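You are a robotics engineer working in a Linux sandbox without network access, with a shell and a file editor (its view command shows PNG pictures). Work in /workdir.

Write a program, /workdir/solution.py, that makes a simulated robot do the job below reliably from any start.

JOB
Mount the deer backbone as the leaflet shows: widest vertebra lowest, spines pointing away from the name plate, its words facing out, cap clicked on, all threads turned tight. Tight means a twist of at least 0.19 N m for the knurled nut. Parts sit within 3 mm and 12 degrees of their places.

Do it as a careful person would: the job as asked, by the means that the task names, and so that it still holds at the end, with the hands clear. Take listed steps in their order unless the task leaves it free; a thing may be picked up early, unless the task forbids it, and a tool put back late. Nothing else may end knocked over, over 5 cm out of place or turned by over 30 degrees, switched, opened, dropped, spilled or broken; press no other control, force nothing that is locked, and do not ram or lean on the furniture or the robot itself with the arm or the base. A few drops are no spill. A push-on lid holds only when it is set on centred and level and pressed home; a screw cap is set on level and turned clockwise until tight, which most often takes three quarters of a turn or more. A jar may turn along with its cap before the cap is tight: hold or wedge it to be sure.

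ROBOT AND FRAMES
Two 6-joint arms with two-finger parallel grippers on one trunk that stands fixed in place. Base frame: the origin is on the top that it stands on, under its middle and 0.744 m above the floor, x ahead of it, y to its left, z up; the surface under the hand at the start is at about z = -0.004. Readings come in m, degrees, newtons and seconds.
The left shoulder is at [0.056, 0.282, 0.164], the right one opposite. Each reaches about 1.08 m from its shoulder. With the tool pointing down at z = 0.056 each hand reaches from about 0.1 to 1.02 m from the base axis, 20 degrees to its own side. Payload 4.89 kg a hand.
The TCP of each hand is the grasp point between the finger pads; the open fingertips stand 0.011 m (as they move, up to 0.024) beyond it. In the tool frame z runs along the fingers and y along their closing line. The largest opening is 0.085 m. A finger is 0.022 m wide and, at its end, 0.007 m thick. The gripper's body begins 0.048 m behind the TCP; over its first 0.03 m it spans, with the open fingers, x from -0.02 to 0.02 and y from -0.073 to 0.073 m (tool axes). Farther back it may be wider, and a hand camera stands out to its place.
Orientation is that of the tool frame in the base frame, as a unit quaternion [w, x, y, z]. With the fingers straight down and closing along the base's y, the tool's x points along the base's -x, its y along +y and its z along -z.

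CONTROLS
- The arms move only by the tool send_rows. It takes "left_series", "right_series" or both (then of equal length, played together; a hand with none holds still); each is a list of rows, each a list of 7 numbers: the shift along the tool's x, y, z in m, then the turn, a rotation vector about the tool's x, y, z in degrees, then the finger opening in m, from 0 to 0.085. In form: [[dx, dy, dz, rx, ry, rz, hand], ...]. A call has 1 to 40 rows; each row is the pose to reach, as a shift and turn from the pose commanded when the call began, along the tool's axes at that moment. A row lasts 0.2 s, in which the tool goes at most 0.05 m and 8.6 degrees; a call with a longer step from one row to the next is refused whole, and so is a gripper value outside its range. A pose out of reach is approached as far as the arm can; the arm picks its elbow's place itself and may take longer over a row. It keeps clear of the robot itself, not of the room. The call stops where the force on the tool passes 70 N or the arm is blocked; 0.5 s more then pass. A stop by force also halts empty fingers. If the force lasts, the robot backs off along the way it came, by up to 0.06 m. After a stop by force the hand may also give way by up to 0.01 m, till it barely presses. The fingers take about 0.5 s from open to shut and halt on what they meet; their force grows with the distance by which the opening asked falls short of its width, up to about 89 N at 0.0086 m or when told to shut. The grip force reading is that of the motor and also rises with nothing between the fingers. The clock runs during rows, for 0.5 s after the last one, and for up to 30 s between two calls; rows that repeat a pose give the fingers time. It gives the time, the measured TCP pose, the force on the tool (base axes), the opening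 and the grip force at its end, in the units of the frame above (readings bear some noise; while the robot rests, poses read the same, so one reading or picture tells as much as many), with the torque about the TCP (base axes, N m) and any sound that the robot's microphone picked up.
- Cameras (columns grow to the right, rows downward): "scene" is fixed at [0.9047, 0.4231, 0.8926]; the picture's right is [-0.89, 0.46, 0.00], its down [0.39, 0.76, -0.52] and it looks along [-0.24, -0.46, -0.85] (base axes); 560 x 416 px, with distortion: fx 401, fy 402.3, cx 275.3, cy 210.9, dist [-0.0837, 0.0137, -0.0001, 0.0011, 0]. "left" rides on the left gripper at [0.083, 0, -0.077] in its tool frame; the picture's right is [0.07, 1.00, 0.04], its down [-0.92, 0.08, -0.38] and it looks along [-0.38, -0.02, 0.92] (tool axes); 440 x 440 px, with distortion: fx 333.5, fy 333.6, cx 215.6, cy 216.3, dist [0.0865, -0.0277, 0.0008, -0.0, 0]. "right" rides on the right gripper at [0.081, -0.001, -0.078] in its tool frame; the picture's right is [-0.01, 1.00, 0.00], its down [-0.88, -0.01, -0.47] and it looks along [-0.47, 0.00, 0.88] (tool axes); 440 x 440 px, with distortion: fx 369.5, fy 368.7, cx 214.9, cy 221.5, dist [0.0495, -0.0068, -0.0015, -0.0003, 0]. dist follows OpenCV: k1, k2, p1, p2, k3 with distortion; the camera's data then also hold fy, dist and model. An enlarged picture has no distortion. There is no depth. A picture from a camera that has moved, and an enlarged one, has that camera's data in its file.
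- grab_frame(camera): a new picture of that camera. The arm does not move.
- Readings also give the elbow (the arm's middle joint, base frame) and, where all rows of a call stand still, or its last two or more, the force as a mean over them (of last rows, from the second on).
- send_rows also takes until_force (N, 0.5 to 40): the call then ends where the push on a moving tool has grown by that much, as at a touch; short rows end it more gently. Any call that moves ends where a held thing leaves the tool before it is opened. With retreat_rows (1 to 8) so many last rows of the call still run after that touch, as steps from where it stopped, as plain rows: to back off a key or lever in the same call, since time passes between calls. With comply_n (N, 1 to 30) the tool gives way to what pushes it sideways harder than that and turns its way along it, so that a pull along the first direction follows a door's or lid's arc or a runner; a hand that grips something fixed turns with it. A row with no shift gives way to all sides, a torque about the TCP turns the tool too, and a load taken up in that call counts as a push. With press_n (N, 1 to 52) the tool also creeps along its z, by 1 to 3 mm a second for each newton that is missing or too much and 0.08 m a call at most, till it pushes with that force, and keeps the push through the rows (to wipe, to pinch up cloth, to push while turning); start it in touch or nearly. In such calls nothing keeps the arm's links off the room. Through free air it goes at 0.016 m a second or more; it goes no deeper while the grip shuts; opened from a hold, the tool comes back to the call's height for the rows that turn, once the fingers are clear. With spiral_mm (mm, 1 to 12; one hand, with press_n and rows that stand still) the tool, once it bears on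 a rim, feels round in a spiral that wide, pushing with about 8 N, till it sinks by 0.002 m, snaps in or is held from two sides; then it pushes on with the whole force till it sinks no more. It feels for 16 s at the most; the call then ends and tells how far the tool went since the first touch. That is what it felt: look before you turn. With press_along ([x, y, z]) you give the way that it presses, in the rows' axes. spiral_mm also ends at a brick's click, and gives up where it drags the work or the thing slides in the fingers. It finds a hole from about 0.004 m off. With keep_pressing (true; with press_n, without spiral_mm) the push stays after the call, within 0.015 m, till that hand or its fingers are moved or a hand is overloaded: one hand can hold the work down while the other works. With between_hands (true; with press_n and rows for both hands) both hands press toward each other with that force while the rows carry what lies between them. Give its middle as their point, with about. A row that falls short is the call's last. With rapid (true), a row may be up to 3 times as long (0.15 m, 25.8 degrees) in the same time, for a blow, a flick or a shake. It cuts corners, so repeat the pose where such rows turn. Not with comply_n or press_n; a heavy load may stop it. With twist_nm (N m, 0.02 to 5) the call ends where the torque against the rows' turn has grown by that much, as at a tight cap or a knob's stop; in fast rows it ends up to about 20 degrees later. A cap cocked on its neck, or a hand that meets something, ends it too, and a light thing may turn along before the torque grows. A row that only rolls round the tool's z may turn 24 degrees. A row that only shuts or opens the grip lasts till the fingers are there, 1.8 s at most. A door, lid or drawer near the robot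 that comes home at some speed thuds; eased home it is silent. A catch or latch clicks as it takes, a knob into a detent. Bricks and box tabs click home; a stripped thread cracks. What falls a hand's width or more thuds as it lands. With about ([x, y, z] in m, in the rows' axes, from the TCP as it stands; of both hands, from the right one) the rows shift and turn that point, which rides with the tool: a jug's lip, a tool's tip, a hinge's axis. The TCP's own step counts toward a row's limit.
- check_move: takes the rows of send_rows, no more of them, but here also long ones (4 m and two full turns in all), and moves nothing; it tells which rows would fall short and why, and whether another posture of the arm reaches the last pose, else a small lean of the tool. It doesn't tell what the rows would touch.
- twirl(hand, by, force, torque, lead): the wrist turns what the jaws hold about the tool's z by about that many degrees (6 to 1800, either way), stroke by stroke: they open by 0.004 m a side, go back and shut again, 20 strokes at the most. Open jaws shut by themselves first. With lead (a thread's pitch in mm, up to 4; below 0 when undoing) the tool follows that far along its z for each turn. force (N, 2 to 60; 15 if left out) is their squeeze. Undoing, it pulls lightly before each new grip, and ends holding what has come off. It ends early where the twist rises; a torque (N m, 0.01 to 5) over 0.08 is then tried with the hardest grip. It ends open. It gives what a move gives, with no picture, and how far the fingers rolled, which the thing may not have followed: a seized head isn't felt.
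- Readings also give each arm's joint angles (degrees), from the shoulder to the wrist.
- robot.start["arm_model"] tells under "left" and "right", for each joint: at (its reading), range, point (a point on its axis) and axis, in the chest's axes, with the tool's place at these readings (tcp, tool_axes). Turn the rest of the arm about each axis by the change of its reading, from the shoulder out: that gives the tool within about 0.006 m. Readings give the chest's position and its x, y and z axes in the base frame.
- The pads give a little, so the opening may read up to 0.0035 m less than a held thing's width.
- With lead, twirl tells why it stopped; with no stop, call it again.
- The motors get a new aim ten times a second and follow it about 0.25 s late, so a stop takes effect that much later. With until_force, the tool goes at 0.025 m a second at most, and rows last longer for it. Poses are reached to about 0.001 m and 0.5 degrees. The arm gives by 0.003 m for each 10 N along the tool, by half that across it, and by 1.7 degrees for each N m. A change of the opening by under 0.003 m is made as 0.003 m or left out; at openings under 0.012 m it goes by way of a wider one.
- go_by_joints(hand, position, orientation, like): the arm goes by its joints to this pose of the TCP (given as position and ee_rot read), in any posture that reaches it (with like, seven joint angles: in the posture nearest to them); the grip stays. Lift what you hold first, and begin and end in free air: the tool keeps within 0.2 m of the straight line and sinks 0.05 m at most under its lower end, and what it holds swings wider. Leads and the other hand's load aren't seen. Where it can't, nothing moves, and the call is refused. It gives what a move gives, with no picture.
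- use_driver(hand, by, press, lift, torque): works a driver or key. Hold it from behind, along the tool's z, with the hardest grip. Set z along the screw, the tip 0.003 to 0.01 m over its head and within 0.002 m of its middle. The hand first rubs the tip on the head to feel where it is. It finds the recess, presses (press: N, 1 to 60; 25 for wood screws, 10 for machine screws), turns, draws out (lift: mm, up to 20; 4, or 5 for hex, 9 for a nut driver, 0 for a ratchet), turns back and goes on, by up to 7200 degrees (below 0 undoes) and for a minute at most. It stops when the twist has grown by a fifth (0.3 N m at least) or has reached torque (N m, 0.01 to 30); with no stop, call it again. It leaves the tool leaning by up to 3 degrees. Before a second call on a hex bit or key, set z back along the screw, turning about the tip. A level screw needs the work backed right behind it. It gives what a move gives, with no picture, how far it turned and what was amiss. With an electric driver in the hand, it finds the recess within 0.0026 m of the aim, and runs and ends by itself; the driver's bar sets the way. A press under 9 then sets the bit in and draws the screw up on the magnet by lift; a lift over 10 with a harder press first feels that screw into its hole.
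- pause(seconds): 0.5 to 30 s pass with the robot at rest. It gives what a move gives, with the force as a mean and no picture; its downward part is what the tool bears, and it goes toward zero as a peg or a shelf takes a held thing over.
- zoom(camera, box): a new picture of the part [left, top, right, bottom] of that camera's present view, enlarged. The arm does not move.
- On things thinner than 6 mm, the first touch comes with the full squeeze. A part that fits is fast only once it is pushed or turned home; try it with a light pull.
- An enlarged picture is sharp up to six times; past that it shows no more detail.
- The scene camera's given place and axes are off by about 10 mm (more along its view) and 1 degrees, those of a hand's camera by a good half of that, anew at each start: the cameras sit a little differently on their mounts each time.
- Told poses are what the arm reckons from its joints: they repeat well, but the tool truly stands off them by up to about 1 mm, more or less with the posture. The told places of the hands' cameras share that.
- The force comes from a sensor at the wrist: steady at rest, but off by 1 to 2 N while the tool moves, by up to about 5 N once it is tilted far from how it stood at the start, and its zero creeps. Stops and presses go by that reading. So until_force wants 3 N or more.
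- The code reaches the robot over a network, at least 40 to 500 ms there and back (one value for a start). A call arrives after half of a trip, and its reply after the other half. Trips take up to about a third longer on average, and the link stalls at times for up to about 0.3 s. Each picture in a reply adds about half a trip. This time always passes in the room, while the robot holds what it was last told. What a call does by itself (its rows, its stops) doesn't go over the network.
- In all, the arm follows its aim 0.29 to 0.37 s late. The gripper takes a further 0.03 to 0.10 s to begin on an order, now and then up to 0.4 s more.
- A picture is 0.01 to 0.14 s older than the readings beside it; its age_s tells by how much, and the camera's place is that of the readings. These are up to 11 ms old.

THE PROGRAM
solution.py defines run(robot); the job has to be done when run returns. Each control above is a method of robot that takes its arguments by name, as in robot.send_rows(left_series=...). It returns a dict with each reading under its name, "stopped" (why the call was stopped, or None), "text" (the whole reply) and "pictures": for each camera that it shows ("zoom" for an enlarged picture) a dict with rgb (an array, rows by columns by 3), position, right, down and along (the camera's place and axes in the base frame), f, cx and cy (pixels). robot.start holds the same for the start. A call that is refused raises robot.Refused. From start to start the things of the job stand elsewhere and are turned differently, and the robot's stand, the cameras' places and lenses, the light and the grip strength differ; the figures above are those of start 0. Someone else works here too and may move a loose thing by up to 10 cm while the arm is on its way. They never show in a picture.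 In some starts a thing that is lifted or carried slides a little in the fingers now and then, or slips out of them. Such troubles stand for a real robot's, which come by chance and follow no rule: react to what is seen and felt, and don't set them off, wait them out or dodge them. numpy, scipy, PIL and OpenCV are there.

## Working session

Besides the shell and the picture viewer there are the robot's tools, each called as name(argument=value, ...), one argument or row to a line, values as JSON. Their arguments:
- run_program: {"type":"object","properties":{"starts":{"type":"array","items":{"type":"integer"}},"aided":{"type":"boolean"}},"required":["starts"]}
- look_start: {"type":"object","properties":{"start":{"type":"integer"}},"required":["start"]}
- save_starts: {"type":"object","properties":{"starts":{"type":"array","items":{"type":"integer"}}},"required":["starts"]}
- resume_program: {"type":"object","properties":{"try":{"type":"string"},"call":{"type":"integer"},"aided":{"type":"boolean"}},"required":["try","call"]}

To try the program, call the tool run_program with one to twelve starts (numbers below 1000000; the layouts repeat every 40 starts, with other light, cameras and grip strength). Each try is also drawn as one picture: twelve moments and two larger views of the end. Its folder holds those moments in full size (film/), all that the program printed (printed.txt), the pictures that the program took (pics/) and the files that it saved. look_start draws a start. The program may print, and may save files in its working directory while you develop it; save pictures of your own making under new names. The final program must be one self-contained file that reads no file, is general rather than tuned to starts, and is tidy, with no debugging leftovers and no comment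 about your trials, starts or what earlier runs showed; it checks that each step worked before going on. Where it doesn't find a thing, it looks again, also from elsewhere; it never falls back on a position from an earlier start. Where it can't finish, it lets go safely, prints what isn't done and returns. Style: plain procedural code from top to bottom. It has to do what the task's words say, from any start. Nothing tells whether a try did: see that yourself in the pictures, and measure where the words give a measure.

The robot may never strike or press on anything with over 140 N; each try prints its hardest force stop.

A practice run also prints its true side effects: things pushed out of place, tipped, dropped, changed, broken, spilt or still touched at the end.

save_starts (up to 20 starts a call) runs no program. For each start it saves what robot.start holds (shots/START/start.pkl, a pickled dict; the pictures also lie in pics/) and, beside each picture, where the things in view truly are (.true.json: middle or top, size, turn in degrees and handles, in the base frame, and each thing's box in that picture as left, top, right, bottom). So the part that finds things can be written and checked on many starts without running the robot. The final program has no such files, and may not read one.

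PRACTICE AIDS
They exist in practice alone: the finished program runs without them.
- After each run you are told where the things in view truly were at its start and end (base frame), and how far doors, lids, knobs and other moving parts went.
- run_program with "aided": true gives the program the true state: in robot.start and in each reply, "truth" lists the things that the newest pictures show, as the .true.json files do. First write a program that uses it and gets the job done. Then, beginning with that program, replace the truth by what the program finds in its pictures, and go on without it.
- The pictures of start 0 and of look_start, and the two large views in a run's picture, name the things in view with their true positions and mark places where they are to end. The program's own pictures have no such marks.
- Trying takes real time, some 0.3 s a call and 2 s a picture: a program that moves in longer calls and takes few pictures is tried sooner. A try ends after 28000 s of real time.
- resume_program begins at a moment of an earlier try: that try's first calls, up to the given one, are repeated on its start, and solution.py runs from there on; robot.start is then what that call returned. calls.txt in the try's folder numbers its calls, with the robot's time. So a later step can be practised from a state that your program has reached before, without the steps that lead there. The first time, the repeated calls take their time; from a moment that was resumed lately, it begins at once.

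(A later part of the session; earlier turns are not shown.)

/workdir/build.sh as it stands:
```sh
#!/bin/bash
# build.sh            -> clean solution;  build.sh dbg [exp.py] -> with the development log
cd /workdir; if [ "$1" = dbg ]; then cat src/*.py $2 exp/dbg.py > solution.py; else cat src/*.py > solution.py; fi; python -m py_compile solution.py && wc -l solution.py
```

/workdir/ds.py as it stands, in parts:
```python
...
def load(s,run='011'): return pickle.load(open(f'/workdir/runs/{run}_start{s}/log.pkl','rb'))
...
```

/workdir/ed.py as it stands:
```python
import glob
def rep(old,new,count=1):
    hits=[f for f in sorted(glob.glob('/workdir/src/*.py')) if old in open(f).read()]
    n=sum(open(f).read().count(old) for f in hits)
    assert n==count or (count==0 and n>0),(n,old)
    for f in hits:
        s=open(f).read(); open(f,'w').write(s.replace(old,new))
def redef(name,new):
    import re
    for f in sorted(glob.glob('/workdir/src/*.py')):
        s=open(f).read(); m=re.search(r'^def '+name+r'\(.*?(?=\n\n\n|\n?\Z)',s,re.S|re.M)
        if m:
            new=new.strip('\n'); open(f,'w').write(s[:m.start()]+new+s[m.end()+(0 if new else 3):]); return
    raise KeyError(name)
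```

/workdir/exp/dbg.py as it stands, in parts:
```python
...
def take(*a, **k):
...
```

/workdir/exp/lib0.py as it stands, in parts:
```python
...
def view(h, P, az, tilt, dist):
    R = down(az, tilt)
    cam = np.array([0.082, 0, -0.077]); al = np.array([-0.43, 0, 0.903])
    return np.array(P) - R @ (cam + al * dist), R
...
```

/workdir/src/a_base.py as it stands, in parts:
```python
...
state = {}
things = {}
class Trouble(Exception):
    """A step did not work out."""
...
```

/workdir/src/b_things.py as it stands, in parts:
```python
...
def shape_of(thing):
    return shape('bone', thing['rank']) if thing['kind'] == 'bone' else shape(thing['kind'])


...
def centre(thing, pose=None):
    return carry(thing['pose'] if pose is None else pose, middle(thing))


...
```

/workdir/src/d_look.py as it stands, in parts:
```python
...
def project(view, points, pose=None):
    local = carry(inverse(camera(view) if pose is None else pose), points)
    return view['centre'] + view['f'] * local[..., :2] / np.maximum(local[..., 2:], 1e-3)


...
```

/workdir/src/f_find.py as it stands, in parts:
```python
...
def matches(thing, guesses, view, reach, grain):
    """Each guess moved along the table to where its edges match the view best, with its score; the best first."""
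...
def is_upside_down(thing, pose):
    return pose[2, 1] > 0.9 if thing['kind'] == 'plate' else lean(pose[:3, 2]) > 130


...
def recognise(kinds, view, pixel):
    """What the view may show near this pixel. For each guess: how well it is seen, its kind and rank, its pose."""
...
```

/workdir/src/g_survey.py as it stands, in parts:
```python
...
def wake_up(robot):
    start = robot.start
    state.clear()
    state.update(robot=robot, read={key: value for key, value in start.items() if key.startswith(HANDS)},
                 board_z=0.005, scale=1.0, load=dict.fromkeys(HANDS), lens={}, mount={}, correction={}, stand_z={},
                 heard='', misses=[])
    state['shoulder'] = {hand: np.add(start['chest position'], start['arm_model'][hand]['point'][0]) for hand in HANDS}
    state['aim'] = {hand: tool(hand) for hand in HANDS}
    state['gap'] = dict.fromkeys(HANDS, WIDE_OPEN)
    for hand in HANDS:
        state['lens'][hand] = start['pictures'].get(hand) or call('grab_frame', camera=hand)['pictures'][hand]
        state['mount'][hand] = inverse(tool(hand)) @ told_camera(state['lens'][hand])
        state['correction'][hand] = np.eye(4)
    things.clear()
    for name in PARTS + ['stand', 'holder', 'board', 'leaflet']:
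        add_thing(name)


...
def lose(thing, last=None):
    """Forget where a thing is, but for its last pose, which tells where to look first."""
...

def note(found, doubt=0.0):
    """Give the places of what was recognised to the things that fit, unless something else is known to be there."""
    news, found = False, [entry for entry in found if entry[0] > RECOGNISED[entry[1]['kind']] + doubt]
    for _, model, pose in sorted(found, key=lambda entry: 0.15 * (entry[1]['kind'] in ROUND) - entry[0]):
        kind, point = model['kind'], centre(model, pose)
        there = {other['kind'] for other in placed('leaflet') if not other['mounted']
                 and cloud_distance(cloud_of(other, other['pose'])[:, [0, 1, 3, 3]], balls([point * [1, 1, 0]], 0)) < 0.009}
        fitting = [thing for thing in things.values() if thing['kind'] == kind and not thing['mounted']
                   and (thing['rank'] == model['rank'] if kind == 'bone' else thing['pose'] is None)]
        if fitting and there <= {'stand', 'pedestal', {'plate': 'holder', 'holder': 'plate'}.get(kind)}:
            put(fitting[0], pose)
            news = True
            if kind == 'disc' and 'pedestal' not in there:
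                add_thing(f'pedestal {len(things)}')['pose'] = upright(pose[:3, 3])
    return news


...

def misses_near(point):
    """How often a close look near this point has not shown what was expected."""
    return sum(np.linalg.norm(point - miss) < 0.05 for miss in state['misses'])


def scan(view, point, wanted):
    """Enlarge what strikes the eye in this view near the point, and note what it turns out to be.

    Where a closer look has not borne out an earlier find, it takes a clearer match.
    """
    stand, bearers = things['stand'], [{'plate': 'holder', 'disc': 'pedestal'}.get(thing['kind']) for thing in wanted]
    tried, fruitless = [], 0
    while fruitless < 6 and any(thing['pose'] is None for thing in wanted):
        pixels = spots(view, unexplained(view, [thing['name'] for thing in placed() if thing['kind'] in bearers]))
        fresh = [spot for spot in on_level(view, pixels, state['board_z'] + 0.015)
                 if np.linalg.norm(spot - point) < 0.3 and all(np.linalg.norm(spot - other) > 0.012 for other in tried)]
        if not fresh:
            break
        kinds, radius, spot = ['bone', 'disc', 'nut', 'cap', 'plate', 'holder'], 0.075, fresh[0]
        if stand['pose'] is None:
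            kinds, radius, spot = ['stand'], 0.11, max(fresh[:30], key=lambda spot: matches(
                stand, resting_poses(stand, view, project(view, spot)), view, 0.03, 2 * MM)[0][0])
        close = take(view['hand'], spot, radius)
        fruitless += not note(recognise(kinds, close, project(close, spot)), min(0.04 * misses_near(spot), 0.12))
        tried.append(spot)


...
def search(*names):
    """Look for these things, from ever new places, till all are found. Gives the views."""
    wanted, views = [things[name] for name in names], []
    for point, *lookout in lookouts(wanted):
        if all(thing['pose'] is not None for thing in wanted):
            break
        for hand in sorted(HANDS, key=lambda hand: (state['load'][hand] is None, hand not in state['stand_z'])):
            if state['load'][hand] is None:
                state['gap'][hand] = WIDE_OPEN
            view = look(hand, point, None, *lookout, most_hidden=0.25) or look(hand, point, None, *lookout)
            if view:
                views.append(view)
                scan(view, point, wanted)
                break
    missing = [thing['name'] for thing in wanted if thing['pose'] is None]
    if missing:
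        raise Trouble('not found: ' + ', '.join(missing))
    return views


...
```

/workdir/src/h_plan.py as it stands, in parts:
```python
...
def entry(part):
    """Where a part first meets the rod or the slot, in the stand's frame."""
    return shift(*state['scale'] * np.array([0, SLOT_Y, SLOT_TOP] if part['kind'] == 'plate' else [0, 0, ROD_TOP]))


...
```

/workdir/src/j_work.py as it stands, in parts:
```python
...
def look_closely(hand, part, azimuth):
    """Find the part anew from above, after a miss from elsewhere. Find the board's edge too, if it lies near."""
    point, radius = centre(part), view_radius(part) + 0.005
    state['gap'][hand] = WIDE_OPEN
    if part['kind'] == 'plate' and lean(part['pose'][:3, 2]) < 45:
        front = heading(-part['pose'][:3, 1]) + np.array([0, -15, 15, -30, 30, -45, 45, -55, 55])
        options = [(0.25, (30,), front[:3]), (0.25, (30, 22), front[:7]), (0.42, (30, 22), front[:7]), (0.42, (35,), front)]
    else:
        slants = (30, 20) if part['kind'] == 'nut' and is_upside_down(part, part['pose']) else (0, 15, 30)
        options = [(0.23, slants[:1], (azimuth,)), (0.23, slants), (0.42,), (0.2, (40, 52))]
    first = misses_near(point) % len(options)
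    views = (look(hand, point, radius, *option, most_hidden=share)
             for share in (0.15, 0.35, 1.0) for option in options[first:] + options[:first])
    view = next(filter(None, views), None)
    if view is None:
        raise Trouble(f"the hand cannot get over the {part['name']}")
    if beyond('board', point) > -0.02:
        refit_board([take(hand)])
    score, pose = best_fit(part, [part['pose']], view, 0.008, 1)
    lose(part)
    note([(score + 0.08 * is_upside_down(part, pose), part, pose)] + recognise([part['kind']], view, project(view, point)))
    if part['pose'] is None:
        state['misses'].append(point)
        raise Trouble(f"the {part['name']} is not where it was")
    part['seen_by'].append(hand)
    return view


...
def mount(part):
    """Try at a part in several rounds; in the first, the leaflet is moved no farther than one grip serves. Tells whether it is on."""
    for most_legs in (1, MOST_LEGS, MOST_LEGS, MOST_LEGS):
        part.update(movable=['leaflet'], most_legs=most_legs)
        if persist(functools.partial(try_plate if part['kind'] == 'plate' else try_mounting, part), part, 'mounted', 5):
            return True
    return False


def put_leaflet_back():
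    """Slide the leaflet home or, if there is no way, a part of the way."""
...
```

```bash
cd /workdir && export OMP_NUM_THREADS=1; cat > tmp/e1.py <<'EOF'
from ed import *
rep("heard='', misses=[])", "heard='', misses=[], faint=[])")
redef('misses_near', '''
def count_near(record, point):
    """How often, near this point, a close look missed what was expected ('misses') or a faint match had to do ('faint')."""
    return sum(np.linalg.norm(point - place) < 0.05 for place in state[record])
''')
rep('''    """Enlarge what strikes the eye in this view near the point, and note what it turns out to be.

''', '''    """Enlarge what strikes the eye in this view near the point, and note what it turns out to be. Gives all matches.

''')
rep("    tried, fruitless = [], 0\n", "    tried, matched, fruitless = [], [], 0\n")
rep("""        close = take(view['hand'], spot, radius)
        fruitless += not note(recognise(kinds, close, project(close, spot)), min(0.04 * misses_near(spot), 0.12))
        tried.append(spot)
""", """        close, doubt = take(view['hand'], spot, radius), min(0.04 * count_near('misses', spot), 0.12)
        found = [(score - doubt, model, pose) for score, model, pose in recognise(kinds, close, project(close, spot))]
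        fruitless += not note(found)
        tried.append(spot)
        matched += found
    return matched
""")
rep("def note(found, doubt=0.0):", "def note(found, faint=False):")
rep("RECOGNISED[entry[1]['kind']] + doubt]", "RECOGNISED[entry[1]['kind']] - 0.1 * faint]")
rep('''    """Look for these things, from ever new places, till all are found. Gives the views."""
    wanted, views = [things[name] for name in names], []
''', '''    """Look for these things, from ever new places, till all are found; at last, the best faint match will do. Gives the views."""
    wanted, views, matched = [things[name] for name in names], [], []
''')
rep("""                scan(view, point, wanted)
                break
""", """                matched += scan(view, point, wanted)
                break
    for thing in [thing for thing in wanted if thing['pose'] is None]:
        note([match for match in matched if shape_of(match[1]) is shape_of(thing)], faint=True)
        if thing['pose'] is None:
            raise Trouble(f"the {thing['name']} was not found")
        state['faint'].append(centre(thing))
""")
rep("""    missing = [thing['name'] for thing in wanted if thing['pose'] is None]
    if missing:
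        raise Trouble('not found: ' + ', '.join(missing))
""", "")
rep("first = misses_near(point) % len(options)", "first = count_near('misses', point) % len(options)")
rep("""    note([(score + 0.08 * is_upside_down(part, pose), part, pose)] + recognise([part['kind']], view, project(view, point)))
""", """    found = [(score + 0.08 * is_upside_down(part, pose), part, pose)] + recognise([part['kind']], view, project(view, point))
    note(found, faint=count_near('faint', point) > 0)
""")
rep('''    """Try at a part in several rounds; in the first, the leaflet is moved no farther than one grip serves. Tells whether it is on."""
''', '''    """Try at a part in several rounds, looking for it anew after each. Tells whether it is on.

    In the first round, the leaflet is moved no farther than one grip serves.
    """
''')
rep("""part, 'mounted', 5):
            return True
""", """part, 'mounted', 5):
            return True
        if part['pose'] is not None:
            state['misses'].append(centre(part))
            lose(part)
""")
EOF
PYTHONPATH=. python tmp/e1.py; grep -n "misses_near" src/*; ./build.sh dbg; sed -n '/^def note/,/^def put/p' src/g_survey.py
cat > tmp/sup.py <<'EOF'
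import pickle,glob,numpy as np
for d in sorted(glob.glob('/workdir/runs/03[5-9]_*')+glob.glob('/workdir/runs/04*')):
    try: F=pickle.load(open(d+'/log.pkl','rb'))['fits']
    except Exception: continue
    cal=[np.median(f['support']) for f in F if f['by']=='calibrate' and f['reach']==0]
    m=lambda by,r=None:min([f['support'].max() for f in F if f['by']==by and (r is None or f['reach']==r)],default=9)
    S=[f for f in F if f['by']=='is_seated']; byview={}
    for f in S: byview[f['views'][0]]=max(byview.get(f['views'][0],0),f['support'][0])
    print(d[-12:],'cal',np.round(cal,2),'stand %.2f nut %.2f hold %.2f'%(m('measure_stand',0.01),m('measure_nut'),m('measure_hold',0)),'seat',np.round(sorted(byview.values())[:4],2),len(byview))
EOF
python tmp/sup.py
```

```text
2550 solution.py
def note(found, faint=False):
    """Give the places of what was recognised to the things that fit, unless something else is known to be there."""
    news, found = False, [entry for entry in found if entry[0] > RECOGNISED[entry[1]['kind']] - 0.1 * faint]
    for _, model, pose in sorted(found, key=lambda entry: 0.15 * (entry[1]['kind'] in ROUND) - entry[0]):
        kind, point = model['kind'], centre(model, pose)
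        there = {other['kind'] for other in placed('leaflet') if not other['mounted']
                 and cloud_distance(cloud_of(other, other['pose'])[:, [0, 1, 3, 3]], balls([point * [1, 1, 0]], 0)) < 0.009}
        fitting = [thing for thing in things.values() if thing['kind'] == kind and not thing['mounted']
                   and (thing['rank'] == model['rank'] if kind == 'bone' else thing['pose'] is None)]
        if fitting and there <= {'stand', 'pedestal', {'plate': 'holder', 'holder': 'plate'}.get(kind)}:
            put(fitting[0], pose)
            news = True
            if kind == 'disc' and 'pedestal' not in there:
                add_thing(f'pedestal {len(things)}')['pose'] = upright(pose[:3, 3])
    return news


def put(thing, pose):
035_start161 cal [0.73 0.72] stand 0.57 nut 0.59 hold 0.47 seat [0.57 0.58 0.59 0.59] 15
035_start162 cal [0.69 0.71] stand 0.57 nut 0.61 hold 0.50 seat [0.51 0.53 0.54 0.55] 15
035_start163 cal [0.71 0.69] stand 0.58 nut 0.55 hold 0.12 seat [0.47 0.53 0.54 0.59] 15
035_start164 cal [0.69 0.64] stand 0.56 nut 0.56 hold 0.43 seat [0.5  0.51 0.53 0.57] 15
035_start166 cal [0.73 0.64] stand 0.49 nut 0.61 hold 0.42 seat [0.54 0.58 0.58 0.58] 15
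035_start167 cal [0.67 0.65] stand 0.50 nut 0.56 hold 0.06 seat [0.51 0.51 0.51 0.52] 15
/040_start36 cal [0.71 0.7 ] stand 0.61 nut 0.58 hold 0.49 seat [0.52 0.54 0.57 0.57] 15
/040_start37 cal [0.67 0.69] stand 0.48 nut 0.56 hold 0.39 seat [0.47 0.53 0.55 0.55] 15
/040_start38 cal [0.74] stand 9.00 nut 9.00 hold 0.38 seat [] 0
/040_start72 cal [0.69 0.64] stand 0.54 nut 0.51 hold 0.46 seat [0.52 0.52 0.53 0.56] 15
/040_start73 cal [0.67 0.7 ] stand 0.56 nut 0.57 hold 0.48 seat [0.53 0.55 0.56 0.58] 15
/040_start74 cal [0.66 0.71] stand 0.55 nut 0.64 hold 0.46 seat [0.55 0.57 0.57 0.58] 15
s/043_start0 cal [] stand 9.00 nut 9.00 hold 9.00 seat [] 0
044_start112 cal [0.65] stand 9.00 nut 9.00 hold 9.00 seat [] 0
044_start113 cal [0.72 0.58] stand 0.49 nut 0.49 hold 0.01 seat [0.53 0.54 0.56 0.58] 15
/044_start76 cal [0.71 0.68] stand 0.58 nut 0.54 hold 0.16 seat [0.53 0.54 0.56 0.56] 15
/044_start78 cal [0.73 0.7 ] stand 0.60 nut 0.42 hold 0.50 seat [0.44 0.55 0.58 0.61] 15
```

run_program(
  starts=[112,17,39,152],
)

```text
start 112: the program ran to its end; ended at 1902 s after 978 calls; force stops 0; side effects: none; picture: runs/045_start112/film.png
truly, at the start (base frame, m): slate specimen stand middle [0.388, -0.015, 0.123], turned -56.0 degrees; loin vertebra middle [0.574, -0.072, 0.016], turned -9.0 degrees; cork disc middle [0.408, 0.219, 0.012], turned -47.0 degrees; loin vertebra middle [0.552, -0.318, 0.015], turned -35.0 degrees; cork disc middle [0.378, 0.27, 0.012], turned 142.0 degrees; loin vertebra middle [0.498, -0.162, 0.015], turned 21.0 degrees; cork disc middle [0.344, 0.323, 0.012], turned 135.0 degrees; loin vertebra middle [0.714, -0.199, 0.01], turned 121.0 degrees; cork disc middle [0.35, 0.186, 0.012], turned 127.0 degrees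; loin vertebra middle [0.619, -0.258, 0.014], turned 6.0 degrees; cork disc middle [0.316, 0.236, 0.012], turned -31.0 degrees; loin vertebra middle [0.576, 0.073, 0.006], turned -25.0 degrees; name plate middle [0.468, 0.139, 0.016], turned -56.0 degrees; knurled nut middle [0.527, 0.024, 0.008], turned -90.0 degrees; backbone leaflet middle [0.216, -0.211, 0.125], turned 126.0 degrees; backbone project board middle [0.43, -0.019, 0.001], turned 122.0 degrees
truly, at the end (base frame, m): slate specimen stand middle [0.389, -0.014, 0.123], turned -57.0 degrees; loin vertebra middle [0.4, -0.007, 0.046], turned -57.0 degrees; loin vertebra middle [0.401, -0.007, 0.079], turned -57.0 degrees; cork disc middle [0.389, -0.014, 0.159], turned 117.0 degrees; loin vertebra middle [0.401, -0.006, 0.112], turned -56.0 degrees; cork disc middle [0.389, -0.014, 0.19], turned 79.0 degrees; loin vertebra middle [0.401, -0.006, 0.144], turned -57.0 degrees; loin vertebra middle [0.402, -0.006, 0.174], turned -56.0 degrees; cork disc middle [0.389, -0.015, 0.128], turned -25.0 degrees; loin vertebra middle [0.403, -0.006, 0.204], turned -57.0 degrees; name plate middle [0.468, 0.139, 0.016], turned -56.0 degrees; knurled nut middle [0.389, -0.014, 0.223], turned 146.0 degrees; acorn cap middle [0.193, 0.212, 0.01], turned 16.0 degrees
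Trouble: the cap is not where it was
Trouble: the cap has moved
Trouble: the cap is not where it was
Trouble: the arm fell short of its goal
Trouble: there is no room for the fingers round the cap
Trouble: there is no room for the fingers round the cap
Not done: the cap is not mounted; the name plate is not mounted; the cap has not clicked
t 1901.7 calls 978 views 282 cpu 493

start 17: the simulator could not run this start; take another

start 39: the program ran to its end; ended at 1239 s after 771 calls; force stops 0; side effects: none; picture: runs/045_start39/film.png
truly, at the start (base frame, m): slate specimen stand middle [0.37, -0.008, 0.129], turned -1.0 degrees; loin vertebra middle [0.426, -0.227, 0.018], turned 33.0 degrees; cork disc middle [0.366, 0.226, 0.014], turned 136.0 degrees; loin vertebra middle [0.558, -0.368, 0.018], turned 30.0 degrees; cork disc middle [0.327, 0.277, 0.014], turned 94.0 degrees; loin vertebra middle [0.531, -0.151, 0.017], turned -23.0 degrees; cork disc middle [0.289, 0.327, 0.014], turned 130.0 degrees; loin vertebra middle [0.768, -0.262, 0.017], turned -80.0 degrees; cork disc middle [0.311, 0.187, 0.014], turned -59.0 degrees; loin vertebra middle [0.733, -0.2, 0.016], turned 141.0 degrees; cork disc middle [0.275, 0.234, 0.014], turned 126.0 degrees; loin vertebra middle [0.497, 0.009, 0.016], turned 68.0 degrees; name plate middle [0.424, 0.17, 0.019], turned -49.0 degrees; knurled nut middle [0.36, 0.31, 0.01], turned 159.0 degrees; acorn cap middle [0.227, 0.303, 0.011], turned -53.0 degrees; backbone leaflet middle [0.199, -0.274, 0.127], turned 124.0 degrees
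truly, at the end (base frame, m): slate specimen stand middle [0.37, -0.008, 0.129], turned -1.0 degrees; loin vertebra middle [0.37, 0.006, 0.049], turned -2.0 degrees; loin vertebra middle [0.37, 0.006, 0.084], turned -1.0 degrees; cork disc middle [0.37, -0.009, 0.167], turned 52.0 degrees; loin vertebra middle [0.371, 0.006, 0.118], turned -1.0 degrees; cork disc middle [0.37, -0.009, 0.198], turned 98.0 degrees; loin vertebra middle [0.371, 0.007, 0.151], turned -1.0 degrees; loin vertebra middle [0.37, 0.007, 0.182], turned -1.0 degrees; cork disc middle [0.37, -0.008, 0.135], turned 102.0 degrees; loin vertebra middle [0.37, 0.008, 0.213], turned -2.0 degrees; name plate middle [0.369, -0.05, 0.042], turned -1.0 degrees; knurled nut middle [0.37, -0.008, 0.232], turned 29.0 degrees; acorn cap middle [0.37, -0.008, 0.255], turned -162.0 degrees
Trouble: the vertebra 2 has moved
The backbone is mounted.
t 1239.1 calls 771 views 207 cpu 200

start 152: the program ran to its end; ended at 1238 s after 731 calls; force stops 0; side effects: none; picture: runs/045_start152/film.png
truly, at the start (base frame, m): slate specimen stand middle [0.388, -0.015, 0.123], turned -56.0 degrees; loin vertebra middle [0.574, -0.072, 0.016], turned -9.0 degrees; cork disc middle [0.408, 0.219, 0.012], turned -47.0 degrees; loin vertebra middle [0.552, -0.318, 0.015], turned -35.0 degrees; cork disc middle [0.378, 0.27, 0.012], turned 142.0 degrees; loin vertebra middle [0.498, -0.162, 0.015], turned 21.0 degrees; cork disc middle [0.344, 0.323, 0.012], turned 135.0 degrees; loin vertebra middle [0.714, -0.199, 0.01], turned 120.0 degrees; cork disc middle [0.35, 0.186, 0.012], turned 127.0 degrees; loin vertebra middle [0.619, -0.258, 0.014], turned 6.0 degrees; cork disc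 middle [0.316, 0.236, 0.012], turned -31.0 degrees; loin vertebra middle [0.576, 0.074, 0.006], turned -23.0 degrees; name plate middle [0.468, 0.139, 0.016], turned -56.0 degrees; knurled nut middle [0.527, 0.024, 0.008], turned -90.0 degrees; acorn cap middle [0.138, 0.317, 0.0], turned 27.0 degrees; backbone leaflet middle [0.216, -0.211, 0.125], turned 126.0 degrees
truly, at the end (base frame, m): slate specimen stand middle [0.389, -0.017, 0.123], turned -56.0 degrees; loin vertebra middle [0.4, -0.009, 0.046], turned -55.0 degrees; cork disc middle [0.389, -0.017, 0.096], turned -83.0 degrees; loin vertebra middle [0.401, -0.008, 0.079], turned -55.0 degrees; cork disc middle [0.389, -0.017, 0.159], turned 100.0 degrees; loin vertebra middle [0.401, -0.008, 0.112], turned -54.0 degrees; cork disc middle [0.389, -0.016, 0.19], turned 89.0 degrees; loin vertebra middle [0.401, -0.009, 0.144], turned -56.0 degrees; cork disc middle [0.389, -0.017, 0.063], turned 109.0 degrees; loin vertebra middle [0.402, -0.008, 0.174], turned -55.0 degrees; cork disc middle [0.389, -0.017, 0.128], turned -50.0 degrees; loin vertebra middle [0.402, -0.008, 0.204], turned -57.0 degrees; name plate middle [0.355, -0.039, 0.038], turned -57.0 degrees; knurled nut middle [0.389, -0.017, 0.223], turned 139.0 degrees; acorn cap middle [0.389, -0.017, 0.244], turned -56.0 degrees
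The backbone is mounted.
t 1238.2 calls 731 views 203 cpu 201
```

```bash
cd /workdir && ls && ls runs | tail -12 && ls runs/045_start112 && wc -l src/*.py && cp -r src old/src19 && cat runs/045_start112/printed.txt | tail -30
```

```text
__pycache__
all.sh
build.sh
dev.py
ds.py
ed.py
exp
lg.sh
lv.py
mock.py
mont.py
mx.sh
old
opt.py
pics
res.py
runs
shots
sim.py
slow.sh
solution.py
src
start0
tmp
tq.sh
040_start72
040_start73
040_start74
041_start38
043_start0
044_start112
044_start113
044_start76
044_start78
045_start112
045_start152
045_start39
calls.txt
film
film.png
log.pkl
log.txt
noway667.pkl
noway676.pkl
pics
printed.txt
solution.py
   104 src/a_base.py
   195 src/b_things.py
   401 src/c_arm.py
   101 src/d_look.py
   177 src/e_fit.py
   251 src/f_find.py
   264 src/g_survey.py
   217 src/h_plan.py
   135 src/i_leaflet.py
   580 src/j_work.py
  2425 total
Trouble: the cap is not where it was
Trouble: the cap has moved
Trouble: the cap is not where it was
Trouble: the arm fell short of its goal
Trouble: there is no room for the fingers round the cap
Trouble: there is no room for the fingers round the cap
Not done: the cap is not mounted; the name plate is not mounted; the cap has not clicked
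t 1901.7 calls 978 views 282 cpu 493
```

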